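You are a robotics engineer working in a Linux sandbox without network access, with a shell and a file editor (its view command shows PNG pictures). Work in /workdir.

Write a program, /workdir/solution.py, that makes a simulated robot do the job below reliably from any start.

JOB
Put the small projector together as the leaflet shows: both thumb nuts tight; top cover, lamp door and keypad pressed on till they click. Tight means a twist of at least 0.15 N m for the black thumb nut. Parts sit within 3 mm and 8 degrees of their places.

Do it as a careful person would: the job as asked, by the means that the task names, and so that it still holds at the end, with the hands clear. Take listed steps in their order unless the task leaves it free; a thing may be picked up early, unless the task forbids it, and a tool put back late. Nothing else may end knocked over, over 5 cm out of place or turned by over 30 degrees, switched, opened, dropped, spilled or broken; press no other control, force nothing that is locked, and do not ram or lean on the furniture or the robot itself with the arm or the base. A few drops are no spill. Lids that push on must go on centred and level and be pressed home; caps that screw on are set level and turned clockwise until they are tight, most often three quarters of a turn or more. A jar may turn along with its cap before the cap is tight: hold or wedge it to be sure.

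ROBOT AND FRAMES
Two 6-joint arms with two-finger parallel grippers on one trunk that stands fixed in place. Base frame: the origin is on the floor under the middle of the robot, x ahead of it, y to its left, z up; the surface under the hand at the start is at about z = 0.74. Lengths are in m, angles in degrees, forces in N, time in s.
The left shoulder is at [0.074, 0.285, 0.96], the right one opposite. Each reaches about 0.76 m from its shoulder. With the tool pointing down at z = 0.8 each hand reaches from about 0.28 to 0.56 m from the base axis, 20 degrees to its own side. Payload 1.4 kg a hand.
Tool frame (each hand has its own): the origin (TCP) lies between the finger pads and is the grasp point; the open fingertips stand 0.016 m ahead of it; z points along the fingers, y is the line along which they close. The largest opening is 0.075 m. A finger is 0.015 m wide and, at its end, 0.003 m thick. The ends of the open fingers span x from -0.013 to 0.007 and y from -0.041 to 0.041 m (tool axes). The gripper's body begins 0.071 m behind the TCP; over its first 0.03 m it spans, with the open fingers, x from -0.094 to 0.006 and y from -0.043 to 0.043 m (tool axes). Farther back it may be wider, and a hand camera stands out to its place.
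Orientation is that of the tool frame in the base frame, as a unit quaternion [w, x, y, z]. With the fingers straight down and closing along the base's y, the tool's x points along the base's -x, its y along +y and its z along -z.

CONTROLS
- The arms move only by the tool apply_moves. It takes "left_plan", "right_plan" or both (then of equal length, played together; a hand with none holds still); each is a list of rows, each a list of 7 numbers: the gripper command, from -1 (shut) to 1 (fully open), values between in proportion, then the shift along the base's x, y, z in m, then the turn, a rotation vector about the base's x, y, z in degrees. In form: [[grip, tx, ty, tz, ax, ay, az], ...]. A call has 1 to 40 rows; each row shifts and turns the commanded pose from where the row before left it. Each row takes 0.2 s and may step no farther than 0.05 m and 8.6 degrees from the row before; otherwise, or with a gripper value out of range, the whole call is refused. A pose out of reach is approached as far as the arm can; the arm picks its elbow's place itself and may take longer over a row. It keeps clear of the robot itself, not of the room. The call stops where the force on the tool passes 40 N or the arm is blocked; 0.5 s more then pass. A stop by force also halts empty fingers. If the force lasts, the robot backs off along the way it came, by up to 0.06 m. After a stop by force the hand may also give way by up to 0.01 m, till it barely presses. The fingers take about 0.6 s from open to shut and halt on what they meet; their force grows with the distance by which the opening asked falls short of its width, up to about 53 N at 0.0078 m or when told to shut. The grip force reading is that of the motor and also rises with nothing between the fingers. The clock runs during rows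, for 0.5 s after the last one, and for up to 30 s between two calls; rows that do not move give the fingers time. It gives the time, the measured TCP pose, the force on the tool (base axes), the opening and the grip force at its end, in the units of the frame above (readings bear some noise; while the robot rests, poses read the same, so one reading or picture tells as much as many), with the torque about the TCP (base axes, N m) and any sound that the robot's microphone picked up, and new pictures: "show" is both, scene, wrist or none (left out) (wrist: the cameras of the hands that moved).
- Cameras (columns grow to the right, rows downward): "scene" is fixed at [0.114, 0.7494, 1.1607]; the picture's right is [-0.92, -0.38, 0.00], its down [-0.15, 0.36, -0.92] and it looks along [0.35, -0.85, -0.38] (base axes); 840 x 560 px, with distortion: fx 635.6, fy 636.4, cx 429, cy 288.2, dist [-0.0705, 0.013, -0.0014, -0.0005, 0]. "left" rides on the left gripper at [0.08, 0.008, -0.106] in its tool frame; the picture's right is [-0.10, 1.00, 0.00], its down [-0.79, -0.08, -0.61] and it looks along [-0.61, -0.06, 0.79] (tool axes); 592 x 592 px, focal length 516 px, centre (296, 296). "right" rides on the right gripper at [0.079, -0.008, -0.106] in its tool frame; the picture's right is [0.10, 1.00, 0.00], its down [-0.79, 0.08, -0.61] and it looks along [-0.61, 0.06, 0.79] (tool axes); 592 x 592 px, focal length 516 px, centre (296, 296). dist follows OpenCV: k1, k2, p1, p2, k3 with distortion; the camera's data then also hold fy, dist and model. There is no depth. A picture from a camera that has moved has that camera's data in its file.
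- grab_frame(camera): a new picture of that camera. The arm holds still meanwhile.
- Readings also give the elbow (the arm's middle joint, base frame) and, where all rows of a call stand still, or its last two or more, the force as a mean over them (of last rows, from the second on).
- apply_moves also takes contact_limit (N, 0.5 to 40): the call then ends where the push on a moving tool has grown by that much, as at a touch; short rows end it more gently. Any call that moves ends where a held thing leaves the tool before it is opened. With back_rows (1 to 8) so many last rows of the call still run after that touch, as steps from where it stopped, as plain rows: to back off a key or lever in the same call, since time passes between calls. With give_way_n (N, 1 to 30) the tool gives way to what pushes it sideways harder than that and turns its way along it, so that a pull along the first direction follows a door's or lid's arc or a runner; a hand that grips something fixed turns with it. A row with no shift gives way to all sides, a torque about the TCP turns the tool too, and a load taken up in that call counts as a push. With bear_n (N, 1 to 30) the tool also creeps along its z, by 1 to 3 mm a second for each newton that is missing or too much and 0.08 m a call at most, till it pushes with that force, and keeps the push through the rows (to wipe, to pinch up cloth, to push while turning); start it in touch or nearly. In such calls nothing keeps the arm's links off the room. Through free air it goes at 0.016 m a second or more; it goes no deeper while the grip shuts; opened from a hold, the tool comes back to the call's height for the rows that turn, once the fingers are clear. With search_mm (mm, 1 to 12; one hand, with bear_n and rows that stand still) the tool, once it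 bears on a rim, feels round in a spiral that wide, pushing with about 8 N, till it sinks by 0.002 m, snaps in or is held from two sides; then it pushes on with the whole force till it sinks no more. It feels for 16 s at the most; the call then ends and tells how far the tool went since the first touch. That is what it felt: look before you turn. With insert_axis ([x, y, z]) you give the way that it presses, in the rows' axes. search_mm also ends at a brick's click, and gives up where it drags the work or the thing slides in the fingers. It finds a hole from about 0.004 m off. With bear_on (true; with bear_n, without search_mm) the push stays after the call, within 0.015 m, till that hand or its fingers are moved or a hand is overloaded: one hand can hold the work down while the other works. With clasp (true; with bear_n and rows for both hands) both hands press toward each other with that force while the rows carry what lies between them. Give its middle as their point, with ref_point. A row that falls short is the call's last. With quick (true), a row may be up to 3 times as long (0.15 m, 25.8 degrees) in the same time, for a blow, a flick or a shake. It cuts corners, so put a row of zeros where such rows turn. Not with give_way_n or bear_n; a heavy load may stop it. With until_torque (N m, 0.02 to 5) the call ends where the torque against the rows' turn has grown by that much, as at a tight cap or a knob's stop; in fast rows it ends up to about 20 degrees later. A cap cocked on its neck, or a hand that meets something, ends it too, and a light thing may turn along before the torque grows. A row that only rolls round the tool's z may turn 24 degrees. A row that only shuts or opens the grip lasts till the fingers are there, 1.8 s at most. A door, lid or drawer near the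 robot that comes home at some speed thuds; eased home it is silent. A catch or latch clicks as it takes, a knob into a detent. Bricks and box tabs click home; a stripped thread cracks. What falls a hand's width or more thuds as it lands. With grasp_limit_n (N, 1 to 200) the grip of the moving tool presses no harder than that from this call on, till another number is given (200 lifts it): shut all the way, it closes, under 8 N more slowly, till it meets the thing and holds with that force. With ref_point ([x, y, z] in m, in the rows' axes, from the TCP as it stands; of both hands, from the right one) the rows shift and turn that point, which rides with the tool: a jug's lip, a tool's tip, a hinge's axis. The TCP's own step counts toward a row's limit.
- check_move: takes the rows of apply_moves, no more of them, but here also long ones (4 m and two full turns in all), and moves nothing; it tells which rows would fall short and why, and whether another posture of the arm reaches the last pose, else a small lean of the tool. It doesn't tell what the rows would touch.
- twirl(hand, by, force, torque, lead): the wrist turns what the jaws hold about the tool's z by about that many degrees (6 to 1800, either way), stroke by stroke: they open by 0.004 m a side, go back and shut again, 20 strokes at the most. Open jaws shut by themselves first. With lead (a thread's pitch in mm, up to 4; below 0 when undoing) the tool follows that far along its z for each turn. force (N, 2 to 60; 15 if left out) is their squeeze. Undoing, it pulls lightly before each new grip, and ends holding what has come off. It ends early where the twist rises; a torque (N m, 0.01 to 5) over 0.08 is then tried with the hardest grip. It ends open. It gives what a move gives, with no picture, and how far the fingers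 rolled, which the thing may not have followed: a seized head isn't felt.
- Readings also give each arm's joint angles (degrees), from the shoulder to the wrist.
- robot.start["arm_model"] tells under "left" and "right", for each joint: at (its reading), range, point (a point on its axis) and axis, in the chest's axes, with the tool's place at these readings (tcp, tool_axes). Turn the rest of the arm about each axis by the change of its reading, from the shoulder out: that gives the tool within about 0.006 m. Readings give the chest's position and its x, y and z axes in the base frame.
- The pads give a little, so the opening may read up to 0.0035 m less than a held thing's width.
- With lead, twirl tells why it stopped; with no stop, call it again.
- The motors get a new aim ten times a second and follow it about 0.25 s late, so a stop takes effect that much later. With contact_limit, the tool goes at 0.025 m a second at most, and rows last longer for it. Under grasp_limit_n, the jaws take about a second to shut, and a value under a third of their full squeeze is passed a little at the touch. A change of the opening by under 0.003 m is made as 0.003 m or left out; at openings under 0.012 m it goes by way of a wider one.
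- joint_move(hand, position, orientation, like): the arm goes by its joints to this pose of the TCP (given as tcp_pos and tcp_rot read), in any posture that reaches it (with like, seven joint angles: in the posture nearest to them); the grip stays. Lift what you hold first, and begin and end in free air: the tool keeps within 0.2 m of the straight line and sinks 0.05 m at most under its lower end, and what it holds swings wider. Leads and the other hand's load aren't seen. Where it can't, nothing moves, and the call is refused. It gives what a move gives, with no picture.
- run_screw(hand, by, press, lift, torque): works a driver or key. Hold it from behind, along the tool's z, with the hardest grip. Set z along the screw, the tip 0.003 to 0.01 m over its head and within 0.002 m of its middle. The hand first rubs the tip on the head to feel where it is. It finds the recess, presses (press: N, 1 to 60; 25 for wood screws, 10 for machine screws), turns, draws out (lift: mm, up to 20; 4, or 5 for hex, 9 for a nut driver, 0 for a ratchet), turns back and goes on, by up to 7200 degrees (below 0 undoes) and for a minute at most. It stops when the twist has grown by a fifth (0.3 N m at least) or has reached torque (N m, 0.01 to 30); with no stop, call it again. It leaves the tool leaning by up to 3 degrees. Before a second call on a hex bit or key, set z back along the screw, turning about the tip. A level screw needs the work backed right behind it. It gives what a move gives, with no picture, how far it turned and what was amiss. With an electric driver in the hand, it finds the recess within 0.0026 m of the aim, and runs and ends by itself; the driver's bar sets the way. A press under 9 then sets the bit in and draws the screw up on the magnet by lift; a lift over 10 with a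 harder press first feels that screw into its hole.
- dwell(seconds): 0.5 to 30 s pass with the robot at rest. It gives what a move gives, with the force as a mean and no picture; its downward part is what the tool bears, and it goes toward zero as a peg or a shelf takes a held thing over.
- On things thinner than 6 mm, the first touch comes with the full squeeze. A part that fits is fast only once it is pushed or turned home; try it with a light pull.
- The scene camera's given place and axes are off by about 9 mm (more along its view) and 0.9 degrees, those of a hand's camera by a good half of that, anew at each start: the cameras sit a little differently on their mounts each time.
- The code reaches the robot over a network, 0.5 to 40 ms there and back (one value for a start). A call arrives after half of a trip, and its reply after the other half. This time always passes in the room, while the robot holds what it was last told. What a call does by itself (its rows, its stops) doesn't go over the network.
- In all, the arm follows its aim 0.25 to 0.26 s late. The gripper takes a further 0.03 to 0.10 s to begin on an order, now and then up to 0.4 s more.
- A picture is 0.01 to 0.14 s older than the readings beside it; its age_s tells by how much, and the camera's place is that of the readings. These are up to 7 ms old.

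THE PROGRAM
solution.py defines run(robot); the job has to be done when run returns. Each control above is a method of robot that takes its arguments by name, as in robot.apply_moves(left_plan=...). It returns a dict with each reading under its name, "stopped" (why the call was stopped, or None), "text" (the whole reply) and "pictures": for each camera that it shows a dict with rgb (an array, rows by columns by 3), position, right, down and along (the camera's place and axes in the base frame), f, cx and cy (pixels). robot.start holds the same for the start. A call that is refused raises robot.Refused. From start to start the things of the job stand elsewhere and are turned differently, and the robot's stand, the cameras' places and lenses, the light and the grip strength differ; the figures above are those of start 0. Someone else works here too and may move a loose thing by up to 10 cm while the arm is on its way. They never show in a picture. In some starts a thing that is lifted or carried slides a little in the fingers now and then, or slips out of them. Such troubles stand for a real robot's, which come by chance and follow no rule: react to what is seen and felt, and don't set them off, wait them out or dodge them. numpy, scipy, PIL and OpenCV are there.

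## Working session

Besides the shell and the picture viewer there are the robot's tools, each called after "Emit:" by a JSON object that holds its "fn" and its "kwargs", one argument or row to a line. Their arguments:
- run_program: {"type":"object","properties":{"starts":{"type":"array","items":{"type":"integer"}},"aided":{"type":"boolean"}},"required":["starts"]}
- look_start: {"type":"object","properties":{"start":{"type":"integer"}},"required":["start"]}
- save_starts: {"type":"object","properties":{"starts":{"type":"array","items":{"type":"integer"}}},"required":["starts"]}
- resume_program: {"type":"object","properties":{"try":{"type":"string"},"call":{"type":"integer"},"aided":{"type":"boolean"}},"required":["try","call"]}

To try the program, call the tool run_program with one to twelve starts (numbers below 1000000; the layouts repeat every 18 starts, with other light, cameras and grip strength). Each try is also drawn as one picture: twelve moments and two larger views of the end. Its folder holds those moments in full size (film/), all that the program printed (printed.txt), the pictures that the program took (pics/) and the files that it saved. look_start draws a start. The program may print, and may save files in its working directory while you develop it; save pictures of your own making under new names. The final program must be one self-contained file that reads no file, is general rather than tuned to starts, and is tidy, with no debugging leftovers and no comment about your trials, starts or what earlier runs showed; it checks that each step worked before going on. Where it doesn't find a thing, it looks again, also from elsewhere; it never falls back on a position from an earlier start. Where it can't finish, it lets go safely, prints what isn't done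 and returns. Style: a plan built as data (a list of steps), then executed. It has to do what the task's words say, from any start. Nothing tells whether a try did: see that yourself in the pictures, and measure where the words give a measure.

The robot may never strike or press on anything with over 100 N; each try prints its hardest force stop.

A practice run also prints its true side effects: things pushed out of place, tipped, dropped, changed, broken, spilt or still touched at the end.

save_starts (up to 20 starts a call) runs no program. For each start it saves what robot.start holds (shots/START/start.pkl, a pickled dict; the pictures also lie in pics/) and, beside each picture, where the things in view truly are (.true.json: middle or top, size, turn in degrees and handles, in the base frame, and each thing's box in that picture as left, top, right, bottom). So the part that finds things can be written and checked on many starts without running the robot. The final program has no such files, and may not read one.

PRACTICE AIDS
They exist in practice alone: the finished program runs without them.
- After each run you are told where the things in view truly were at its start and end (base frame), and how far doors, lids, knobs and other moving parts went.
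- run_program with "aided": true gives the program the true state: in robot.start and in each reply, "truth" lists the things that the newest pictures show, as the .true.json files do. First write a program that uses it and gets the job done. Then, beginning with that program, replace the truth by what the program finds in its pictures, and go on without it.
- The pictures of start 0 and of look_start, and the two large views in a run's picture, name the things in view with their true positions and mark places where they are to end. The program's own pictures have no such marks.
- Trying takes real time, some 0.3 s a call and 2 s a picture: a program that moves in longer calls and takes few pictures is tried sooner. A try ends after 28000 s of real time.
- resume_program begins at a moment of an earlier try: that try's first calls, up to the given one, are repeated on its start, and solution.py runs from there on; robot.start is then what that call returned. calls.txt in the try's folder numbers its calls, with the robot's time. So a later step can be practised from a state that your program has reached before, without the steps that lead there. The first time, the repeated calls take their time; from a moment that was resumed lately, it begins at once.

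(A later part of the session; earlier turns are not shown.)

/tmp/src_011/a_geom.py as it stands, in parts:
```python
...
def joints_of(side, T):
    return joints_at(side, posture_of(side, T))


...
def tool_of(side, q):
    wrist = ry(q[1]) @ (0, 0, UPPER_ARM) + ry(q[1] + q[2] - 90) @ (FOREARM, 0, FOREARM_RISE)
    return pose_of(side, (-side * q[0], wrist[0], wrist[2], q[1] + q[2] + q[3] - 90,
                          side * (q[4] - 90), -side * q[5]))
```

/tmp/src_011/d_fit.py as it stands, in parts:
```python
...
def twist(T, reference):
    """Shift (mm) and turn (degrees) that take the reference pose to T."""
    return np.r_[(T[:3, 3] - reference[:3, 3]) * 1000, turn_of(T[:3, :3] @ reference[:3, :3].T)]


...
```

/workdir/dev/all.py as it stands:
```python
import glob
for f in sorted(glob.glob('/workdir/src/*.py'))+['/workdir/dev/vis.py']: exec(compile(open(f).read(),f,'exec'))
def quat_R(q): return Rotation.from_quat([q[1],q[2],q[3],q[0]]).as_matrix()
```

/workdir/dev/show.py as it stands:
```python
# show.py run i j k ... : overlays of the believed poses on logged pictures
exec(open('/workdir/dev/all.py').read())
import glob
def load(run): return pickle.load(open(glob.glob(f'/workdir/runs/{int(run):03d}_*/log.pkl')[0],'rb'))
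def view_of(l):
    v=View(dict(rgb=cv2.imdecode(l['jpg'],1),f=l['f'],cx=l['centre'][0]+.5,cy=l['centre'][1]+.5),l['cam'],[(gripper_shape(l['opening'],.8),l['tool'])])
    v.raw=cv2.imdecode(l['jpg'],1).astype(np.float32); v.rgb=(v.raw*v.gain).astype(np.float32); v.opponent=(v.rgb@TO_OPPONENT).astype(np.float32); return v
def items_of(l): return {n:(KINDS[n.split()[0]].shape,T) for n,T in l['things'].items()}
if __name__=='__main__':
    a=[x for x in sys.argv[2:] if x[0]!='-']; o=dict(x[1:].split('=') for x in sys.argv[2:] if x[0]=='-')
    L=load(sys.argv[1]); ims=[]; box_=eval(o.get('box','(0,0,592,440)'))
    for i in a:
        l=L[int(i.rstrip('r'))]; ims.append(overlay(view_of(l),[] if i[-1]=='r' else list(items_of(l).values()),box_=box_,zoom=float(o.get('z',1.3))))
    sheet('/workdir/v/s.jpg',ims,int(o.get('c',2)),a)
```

```bash
cd /workdir; grep -vE "settled|closed" runs/015_start10/printed.txt | cut -c1-175 | awk '!/see#/ || /REJ/' | head -86
```

```text
 736.4   PICK nut 1 right at [323.3  31.8] tilt -0 w 22
 745.4     descended [ 1.2  2.   1.3  0.5 -0.4  0.1]
 747.5 swing -150 65
 768.8     felt True [-1.1  1.1  4.1  0.2  0.5  0.2] [2.1, 1.2, 5.5]
 772.8   turned 214 [-1.2 -1.5 -2.3 -1.4  0.3  0. ] [2.0, -0.4, 9.1] [-0.14, -0.08, 0.07] 21.0 15.6
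 784.0   turned 428 [-0.6 -1.8 -3.3 -1.4  0.1  0. ] [4.5, 1.2, 4.3] [-0.08, -0.02, 0.1] 21.6 16.5
 795.2   turned 643 [-0.  -4.  -3.6 -1.4  0.2  0. ] [2.3, 0.7, 7.1] [-0.1, 0.06, 0.09] 22.1 14.8
 806.7   turned 857 [-0.9 -2.9 -3.2 -1.4  0.5  0. ] [4.5, 2.1, 6.2] [-0.17, 0.15, 0.02] 21.8 14.0
 818.0   turned 1072 [-1.  -3.  -3.  -1.2  0.3  0. ] [5.5, 1.3, 5.4] [-0.21, 0.26, 0.1] 21.0 16.8
 829.4   turned 1287 [-1.3 -2.4 -3.8 -1.3  0.4  0. ] [5.9, 2.4, 4.2] [-0.08, 0.17, 0.11] 21.6 15.9
 843.4   turned 1501 [-1.1 -0.4 -5.1 -0.7  0.9  0. ] [5.5, 3.1, 3.7] [-0.1, 0.19, 0.1] 22.1 15.0
 854.6   turned 1715 [-1.8 -0.7 -3.2 -0.8  0.9  0. ] [1.2, 0.6, 5.5] [0.01, -0.05, 0.06] 22.1 16.0
 866.7   turned 1930 [-0.5 -2.  -4.4 -0.5  1.1  0. ] [3.3, 2.3, 5.0] [-0.22, 0.17, 0.09] 21.0 14.8
 878.0   turned 2144 [-0.5 -2.3 -3.8 -0.7  0.8  0. ] [1.5, 0.3, 4.1] [-0.08, -0.06, 0.09] 21.6 14.1
 891.3   turned 2358 [-3.3  5.3 -6.9 -0.3  0.7  0. ] [2.5, 3.1, 3.1] [-0.06, 0.12, 0.12] 21.0 14.9
 903.9   turned 2572 [-3.9  5.2 -8.3 -0.3  1.   0. ] [1.3, 1.7, 2.8] [-0.04, 0.05, 0.05] 21.3 14.8
 907.3     see#15 case 0.47/310 d3.0,0.9 REJ | case~ 0.32/299 d10.4,0.9 REJ | nut 1 0.57/149 d0.4,0.1
 916.5   turned 2785 [-2.3  0.4 -9.1 -1.3  0.8  0. ] [2.7, 2.0, 2.9] [-0.1, 0.09, 0.03] 21.6 15.5
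 929.0   turned 2999 [-1.1 -4.4 -5.7 -2.   0.5 -0. ] [3.1, 2.5, 4.0] [-0.05, -0.12, 0.04] 21.6 16.4
 936.0    T case [0.437, -0.08] 118.0 [('b nut', [0.42, -0.124, 0.789], 159.0, 0, [0.78, 0.798])]
 938.2   F 12 push 8 [-1.3 -1.  -2.5  0.3  0.4 -0.2] [-0.9, 0.8, 8.2] [-0.06, 0.03, 0.0] 21.0 14.1
 939.2    cmd 4 [-1.3 -1.1 -2.7  0.1  0.8  1.5] [-2.0, -1.9, 7.4] [0.07, -0.05, 0.18] 21.3 15.0
 940.6    cmd 8 [-1.1 -1.  -2.8 -0.   0.9  1. ] [0.0, 0.4, 7.1] [0.07, 0.03, 0.16] 21.8 11.9
 941.8    cmd 14 [-1.  -1.3 -3.1  0.1  0.7  1. ] [2.7, 1.4, 4.9] [0.03, 0.02, 0.18] 22.1 13.9
 943.1    cmd 24 [-1.5 -1.1 -4.4  0.1  0.7  0.8] [-2.8, -2.4, 5.6] [0.04, 0.02, 0.15] 22.1 14.2
 943.1    T case [0.437, -0.08] 118.0 [('b nut', [0.42, -0.124, 0.789], 159.0, 0, [0.78, 0.798])]
 949.4   F 18 push 0 [ 0.2 -1.2 -0.9  0.3  0.1 -0.1] [-0.5, 0.0, -0.3] [0.09, -0.15, 0.09] 21.0 16.0
 950.4    cmd 4 [ 0.6 -1.6 -0.8  0.2  0.3  1.7] [4.4, 1.2, -0.2] [-0.01, 0.06, 0.35] 21.3 18.1
 951.3    cmd 8 [ 0.4 -2.1 -0.9  0.1  0.2  2.1] [-2.0, -1.1, 0.6] [0.03, 0.02, 0.24] 21.6 19.0
 952.4    cmd 14 [ 0.4 -3.  -1.  -0.1  0.   1.9] [-1.3, -2.3, -0.5] [0.04, -0.15, 0.28] 22.1 22.1
 953.8    cmd 24 [ 0.8 -5.  -1.1 -0.8 -0.1  0.9] [-1.3, -2.2, 0.8] [-0.01, -0.1, 0.21] 22.4 17.9
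 953.8    T case [0.437, -0.08] 118.0 [('b nut', [0.42, -0.124, 0.789], 158.0, 0, [0.78, 0.798])]
 959.8   F 18 push 8 [-1.6 -0.5 -2.   0.3  0.5 -0.1] [-0.7, -0.7, 8.0] [-0.04, 0.1, 0.05] 21.0 15.8
 960.7    cmd 4 [-1.4 -0.8 -2.1  0.1  0.9  1.4] [-1.6, -1.5, 5.6] [0.0, 0.01, 0.34] 21.3 18.1
 961.7    cmd 8 [-1.4 -0.5 -2.1  0.2  0.7  1.6] [0.9, 0.6, 7.0] [0.0, 0.04, 0.28] 21.6 19.5
 962.8    cmd 14 [-0.7 -0.9 -2.1  0.3  0.5  1.8] [0.8, 0.5, 6.5] [-0.01, -0.01, 0.29] 21.8 21.5
 964.2    cmd 24 [-1.4  1.2 -2.7  0.2  0.7  1.4] [2.5, 1.3, 5.8] [0.0, 0.05, 0.21] 22.4 18.4
 964.2    T case [0.437, -0.08] 118.0 [('b nut', [0.42, -0.124, 0.789], 157.0, 0, [0.78, 0.798])]
 970.0   F 30 push 10 [-2.6 -0.9 -1.7  0.3  0.5 -0.2] [-2.7, -1.4, 7.4] [-0.05, -0.1, -0.09] 20.7 26.9
 971.0    cmd 4 [-1.3 -1.  -1.8  0.1  0.9  2.1] [-0.2, -0.8, 8.6] [0.05, 0.05, 0.36] 21.0 27.7
 971.9    cmd 8 [-0.7 -0.8 -1.8  0.1  0.9  2.7] [1.4, 1.3, 10.4] [0.02, 0.01, 0.42] 21.3 29.4
 973.1    cmd 14 [-1.6 -0.4 -2.   0.3  1.2  2.5] [-1.6, -2.2, 8.9] [0.16, -0.16, 0.44] 21.8 32.2
 974.9    cmd 24 [-1.5  0.3 -2.2  0.2  0.9  2.8] [-2.5, -3.0, 9.0] [0.22, -0.09, 0.43] 22.1 29.1
 974.9    T case [0.437, -0.08] 118.0 [('b nut', [0.42, -0.124, 0.789], 154.0, 0, [0.78, 0.798])]
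 981.0   PICK nut 2 left at [347.3 307.5] tilt -0 w 22
 998.9     descended [ 0.8  0.5 -0.2  0.1 -0.2 -0.1]
1001.0 swing -45 170
1016.9     felt True [-0.5  1.4  6.4  0.4  0.4 -0.3] [0.4, -0.4, 4.9]
1020.9   turned 215 [ 0.8 -2.6  0.7  2.7 -0.9  0. ] [-1.5, 1.1, 7.1] [-0.03, 0.01, 0.07] 21.3 18.3
1024.3     see#26 case 0.74/425 d2.6,0.3 | nut 2 0.09/147 d0.1,0.0 REJ
1033.2   turned 429 [ 1.1  2.3 -5.2  3.4 -0.5  0. ] [4.2, -5.6, 4.2] [0.0, 0.0, 0.07] 0.0 22.0
1036.7     see#27 case 0.70/363 d2.7,0.2 | nut 2 0.04/141 d0.0,0.0 REJ
1045.2   turned 644 [ 0.7 -0.8 -5.8  3.  -0.9  0. ] [3.1, -5.7, 3.4] [-0.02, 0.07, 0.05] 0.0 32.7
1048.5     see#28 case 0.76/414 d1.3,0.3 | nut 2 0.05/142 d0.1,0.0 REJ
1057.0   turned 859 [  6.5   0.5 -11.9   3.   -1.7   0. ] [3.7, -4.3, 0.5] [0.03, -0.02, 0.1] 0.0 31.3
1060.5     see#29 case 0.73/392 d1.1,0.2 | nut 2 0.03/145 d0.1,0.0 REJ
1070.6   turned 1073 [ 2.1  0.3 -4.1  2.9 -1.7 -0. ] [2.5, -4.1, 4.8] [-0.01, 0.02, 0.08] 0.0 33.0
1074.1     see#30 case 0.72/429 d0.7,0.2 | nut 2 0.03/141 d0.0,0.0 REJ
1083.0   turned 1288 [ 0.2 -1.3 -4.2  2.5 -1.2 -0. ] [2.9, -3.8, 5.1] [-0.03, 0.06, 0.06] 0.0 26.0
1086.7     see#31 case 0.74/410 d0.5,0.1 | nut 2 0.02/140 d0.0,0.0 REJ
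1095.2   turned 1503 [ 0.4 -1.  -3.4  2.7 -1.1 -0. ] [3.5, -4.5, 4.6] [-0.05, 0.04, 0.07] 0.0 31.4
1098.6     see#32 case 0.74/405 d0.8,0.2 | nut 2 0.04/140 d0.1,0.0 REJ
1107.2   turned 1717 [ 7.9  2.7 -9.2  3.2 -2.6 -0. ] [7.2, -6.0, 2.7] [-0.01, 0.09, 0.1] 0.0 32.7
1110.8     see#33 case 0.72/414 d1.0,0.3 | nut 2 0.03/142 d0.1,0.0 REJ
1119.4   turned 1931 [ 8.1  2.3 -8.8  3.2 -2.5 -0. ] [6.3, -4.6, 2.1] [0.0, 0.03, 0.06] 0.0 2.4
1122.8     see#34 case 0.72/394 d0.9,0.3 | nut 2 0.06/141 d0.1,0.0 REJ
1131.2   turned 2145 [ 7.4  2.7 -9.1  3.8 -2.4 -0. ] [2.0, 1.3, 1.9] [-0.05, 0.0, 0.04] 0.0 33.0
1134.6     see#35 case 0.71/384 d0.4,0.1 | nut 2 0.05/134 d0.1,0.0 REJ
1143.0   turned 2360 [ 1.3  0.2 -2.   3.2 -1.5 -0. ] [1.0, -1.5, 3.8] [-0.04, 0.01, 0.11] 0.0 31.5
1146.4     see#36 case 0.72/412 d2.1,0.1 | nut 2 0.05/133 d0.1,0.0 REJ
1154.9   turned 2574 [ 6.4  4.4 -7.9  4.  -2.2 -0. ] [5.8, -4.4, 1.9] [-0.04, 0.06, 0.1] 0.0 32.3
1158.6     see#37 case 0.71/398 d1.5,0.3 | nut 2 0.07/130 d0.2,0.0 REJ
1170.1   turned 2789 [-1.7  1.  -5.3  3.3 -0.5 -0. ] [-2.3, 2.9, 4.2] [-0.08, -0.04, 0.08] 3.9 20.1
1173.5     see#38 case 0.69/432 d0.6,0.1 | nut 2 0.08/131 d0.1,0.0 REJ
1182.0   turned 3004 [ 1.6 -1.4 -1.5  2.9 -1.2 -0. ] [3.8, -5.3, 6.7] [-0.03, 0.08, -0.02] 0.0 33.7
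1185.6     see#39 case 0.68/400 d1.4,0.2 | nut 2 0.08/132 d0.1,0.0 REJ
1190.8    T case [0.436, -0.08] 118.0 [('b nut', [0.419, -0.124, 0.789], 154.0, 0, [0.78, 0.798])]
1194.5   F 18 push 8 [ 1.8  1.5 -5.2  0.2  0.3  0.3] [0.1, -0.2, 8.4] [0.13, -0.04, 0.03] 3.9 18.4
1195.5    cmd 4 [ 1.8  1.6 -5.1  0.1  0.5  0.1] [1.9, -0.2, 7.2] [0.06, 0.1, 0.01] 3.9 18.4
1196.4    cmd 8 [ 1.8  1.6 -5.   0.1  0.7  0.4] [2.8, -3.1, 7.5] [0.08, -0.01, 0.06] 3.9 18.6
1197.5    cmd 14 [ 0.8  1.5 -5.3  0.3  0.9  0.7] [-1.9, 1.9, 7.4] [0.04, -0.04, 0.05] 4.2 19.5
1198.9    cmd 24 [ 0.2  0.6 -5.2  0.6  1.5  0.4] [-2.0, 1.6, 6.2] [0.0, -0.03, 0.0] 3.9 18.5
1198.9    T case [0.436, -0.08] 118.0 [('b nut', [0.419, -0.124, 0.789], 154.0, 0, [0.78, 0.798])]
1200.7     see#40 case 0.70/425 d2.5,0.1 | nut 2 0.07/132 d0.2,0.0 REJ
1204.2   F 53 push 15 [-0.2  1.6 -4.   0.2  0.7 -0.2] [-3.7, 1.4, 16.0] [0.06, 0.03, 0.08] 0.0 43.1
1205.1    cmd 4 [-0.5  1.6 -3.9  0.2  1.2  0.3] [-4.3, 3.2, 14.7] [0.09, -0.08, 0.07] 0.0 43.9
```

```bash
cd /workdir
grep -E "see#2[2-6]|^10[01].*settled" runs/015_start10/printed.txt | cut -c1-200; python dev/show.py 15 23 25 25r 26r -z=1.2
```

```text
 991.5     see#22 nut 2 0.96/145 d2.2,0.1
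1001.0     see#23 nut 2 0.94/98 d0.7,0.8
1006.1     see#24 nut 2 0.80/94 d0.0,0.1 | case 0.83/352 d4.5,0.1 | cover 0.88/29 d0.1,0.0
1011.4     settled [-2.1  1.8 -1.   0.1  0.6 -0.2] 5s
1011.4     see#25 nut 2 0.81/94 d0.1,0.1 | case 0.74/394 d1.7,0.1
1015.1     settled [ 0.   0.1 -1.1  0.   0.2  0.3] 4s
1024.3     see#26 case 0.74/425 d2.6,0.3 | nut 2 0.09/147 d0.1,0.0 REJ
```

View /workdir/v/s.jpg

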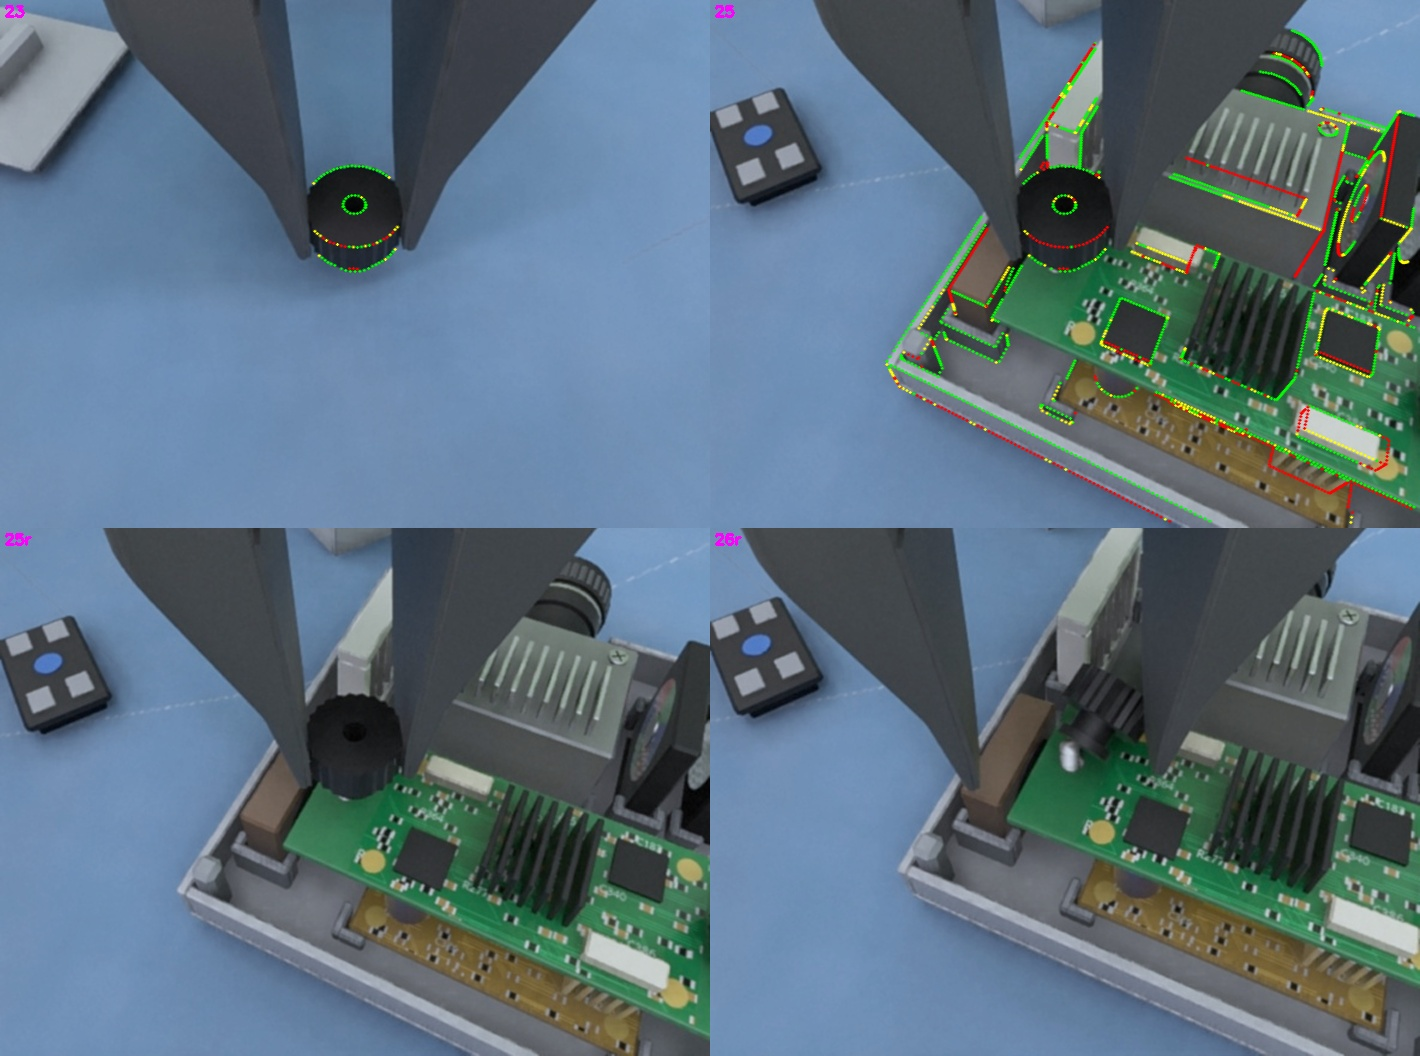

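```bash
cd /workdir && cat > dev/lag.py <<'E'
exec(open('/workdir/dev/all.py').read())
import glob
M=pickle.load(open(glob.glob(f'/workdir/runs/{int(sys.argv[1]):03d}_*/moves.pkl')[0],'rb'))
np.set_printoptions(precision=2,suppress=True,linewidth=200)
for m in M:
    if not any(float(a.split('-')[0])<=m['t']<=float(a.split('-')[1]) for a in sys.argv[2:]): continue
    s=m['side']; qa=joints_of(s,m['aim']); q=joints_of(s,m['read']); qp=joints_of(s,m['prev'])
    T=tool_of(s,q); J=np.array([twist(tool_of(s,q+e),T) for e in np.eye(6)*.01])/.01; J[:,:3]*=np.degrees(1)/1000
    print('%.0f'%m['t'],q.round(0),'lag',qa-q,''.join('+' if x>.02 else '-' if x<-.02 else '0' for x in qa-qp),'F',m['F'],'tau',J@np.r_[m['F'],m['M']],'%.0f'%(m['opening']*1000))
E
python dev/lag.py 15 765-797 1005-1030 1203-1209 | cut -c1-190
```

```text
766 [  33.   34.   98.   46.   91. -101.] lag [ 0.36 -1.56 -0.28  2.2   0.27  0.26] -++--- F [-2.5, -1.8, 1.3] tau [-0.21 -0.04  0.82  0.74  0.12  0.14] 21
767 [  33.   34.   98.   46.   91. -101.] lag [ 0.41 -1.7   0.01  1.89  0.43  0.26] -++--- F [-3.2, -0.7, 0.7] tau [ 0.3   0.14  0.92  0.7  -0.14  0.15] 21
769 [  33.   35.   99.   44.   91. -101.] lag [ 0.32 -1.1   0.54  2.17 -0.1   0.43] 0++--+ F [2.1, 1.2, 5.5] tau [ 0.05 -2.38 -2.07 -0.57  0.24 -0.11] 21
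773 [ 22.  34. 101.  42.  92. 102.] lag [-0.07 -0.7   1.41  2.4   0.49  0.41] +-+-++ F [2.0, -0.4, 9.1] tau [-0.44 -3.8  -2.84 -0.65  0.02  0.03] 21
776 [  33.   35.   99.   45.   91. -101.] lag [ 0.6  -2.42 -0.21  2.13  0.65  0.34] +-+-+- F [1.7, 1.1, -0.8] tau [ 0.04 -0.   -0.56 -0.48 -0.01 -0.04] 40
778 [  33.   34.   99.   44.   91. -101.] lag [ 0.33 -1.45 -0.32  2.19  0.15  0.21] -++--- F [0.1, 1.6, 1.2] tau [ 0.5  -0.57 -0.6  -0.22 -0.12  0.  ] 40
784 [ 22.  34. 101.  42.  93. 102.] lag [-0.06 -0.73  1.24  2.79  0.35  0.37] +-+-++ F [4.5, 1.2, 4.3] tau [-0.29 -2.35 -2.74 -1.21  0.03  0.11] 22
787 [  33.   35.   99.   45.   91. -101.] lag [ 0.6  -2.64  0.02  2.24  0.72  0.37] +-+-+- F [-1.4, -1.5, -1.9] tau [-0.36  1.02  1.16  0.5   0.04  0.16] 40
790 [  34.   35.   99.   44.   91. -101.] lag [ 0.32 -1.68 -0.3   2.19  0.24  0.19] -++--- F [-1.1, -1.1, -0.1] tau [-0.21  0.24  0.56  0.34  0.09  0.08] 40
795 [ 22.  34. 101.  42.  93. 102.] lag [ 0.31 -0.77  1.22  2.73  0.43  0.47] +-+-++ F [2.3, 0.7, 7.1] tau [-0.08 -3.02 -2.5  -0.65 -0.15  0.03] 22
1006 [ 42.  42.  80.  55.  90. 101.] lag [ 1.05  0.6  -5.8   6.36  1.59  1.43] 0++-00 F [5.2, -4.1, -0.5] tau [-0.46 -0.55 -1.94 -1.53  0.12  0.27] 21
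1008 [ 43.  43.  83.  51.  90. 102.] lag [ 0.72  0.27 -5.65  6.49  1.53  1.09] -++--- F [-0.8, 1.2, 0.9] tau [-0.09 -0.17  0.26  0.34  0.03 -0.06] 21
1010 [ 42.  45.  80.  55.  90. 102.] lag [ 0.89  0.51 -6.31  6.79  1.62  1.36] -++--- F [0.5, -0.7, 1.5] tau [ 0.02 -0.69 -0.57 -0.14 -0.06  0.06] 21
1011 [ 43.  45.  79.  55.  91. 102.] lag [ 0.75  0.53 -6.06  7.05  1.22  1.03] -++--- F [0.3, 0.1, 0.6] tau [-0.16 -0.27 -0.19 -0.03  0.02  0.04] 21
1014 [ 42.  45.  80.  55.  90. 102.] lag [ 0.73  0.52 -6.43  7.13  1.41  0.88] -++--- F [1.7, -2.3, 0.5] tau [ 0.03 -0.54 -0.97 -0.6  -0.11  0.22] 21
1015 [ 42.  45.  79.  55.  91. 102.] lag [ 0.67  0.79 -6.6   7.22  1.27  1.1 ] -++--- F [5.0, -5.4, 0.5] tau [-0.08 -1.2  -2.48 -1.72 -0.1   0.37] 21
1017 [ 42.  46.  79.  54.  91. 102.] lag [ 0.82  1.18 -5.19  6.3   2.03  1.24] 0++-+0 F [0.4, -0.4, 4.9] tau [-0.05 -2.19 -1.37 -0.17 -0.14  0.07] 21
1021 [  54.   48.   76.   57.   93. -102.] lag [-0.43  0.61 -2.    4.39 -2.76 -0.3 ] --+-+- F [-1.5, 1.1, 7.1] tau [ 0.1  -2.87 -1.16  0.36  0.24  0.15] 21
1024 [ 43.  46.  79.  55.  90. 101.] lag [ 0.6  -0.61 -5.32  6.51  1.97  1.69] +-+-++ F [-3.3, 1.4, 1.3] tau [ 0.78 -0.04  0.83  0.82 -0.2  -0.25] 40
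1026 [ 42.  46.  79.  54.  90. 102.] lag [ 0.75  0.25 -5.68  6.76  1.46  1.27] -++--- F [-2.2, 0.7, 0.0] tau [ 0.51  0.32  0.7   0.51 -0.13 -0.08] 40
1204 [ 42.  46.  80.  52.  90. 102.] lag [ 0.69  4.73 -2.06  6.28  4.65  1.56] 0++++- F [-3.7, 1.4, 16.0] tau [ 0.74 -6.32 -2.58  0.76 -0.89 -0.08] 0
1205 [42. 47. 79. 53. 90. 98.] lag [ 0.78  4.53 -1.75  5.5   5.07  1.1 ] -+-++- F [-4.3, 3.2, 14.7] tau [ 0.39 -5.54 -1.74  1.18 -0.6  -0.16] 0
1206 [42. 48. 77. 54. 90. 94.] lag [ 0.54  4.37 -1.47  5.03  5.2   1.22] -+-++- F [3.7, -2.4, 16.1] tau [-0.52 -7.61 -5.21 -1.03 -0.62  0.2 ] 0
1207 [42. 49. 75. 56. 90. 88.] lag [ 0.48  4.28 -1.31  4.15  5.17  0.97] -+-+0- F [-4.3, 3.6, 14.2] tau [ 0.3  -5.3  -1.49  1.35 -0.74 -0.2 ] 0
1208 [42. 51. 72. 57. 90. 78.] lag [ 0.79  4.29 -1.32  3.24  5.35  0.83] ++-+-- F [-1.3, 1.4, 15.1] tau [-0.03 -6.19 -2.77  0.66 -0.59 -0.05] 0
```

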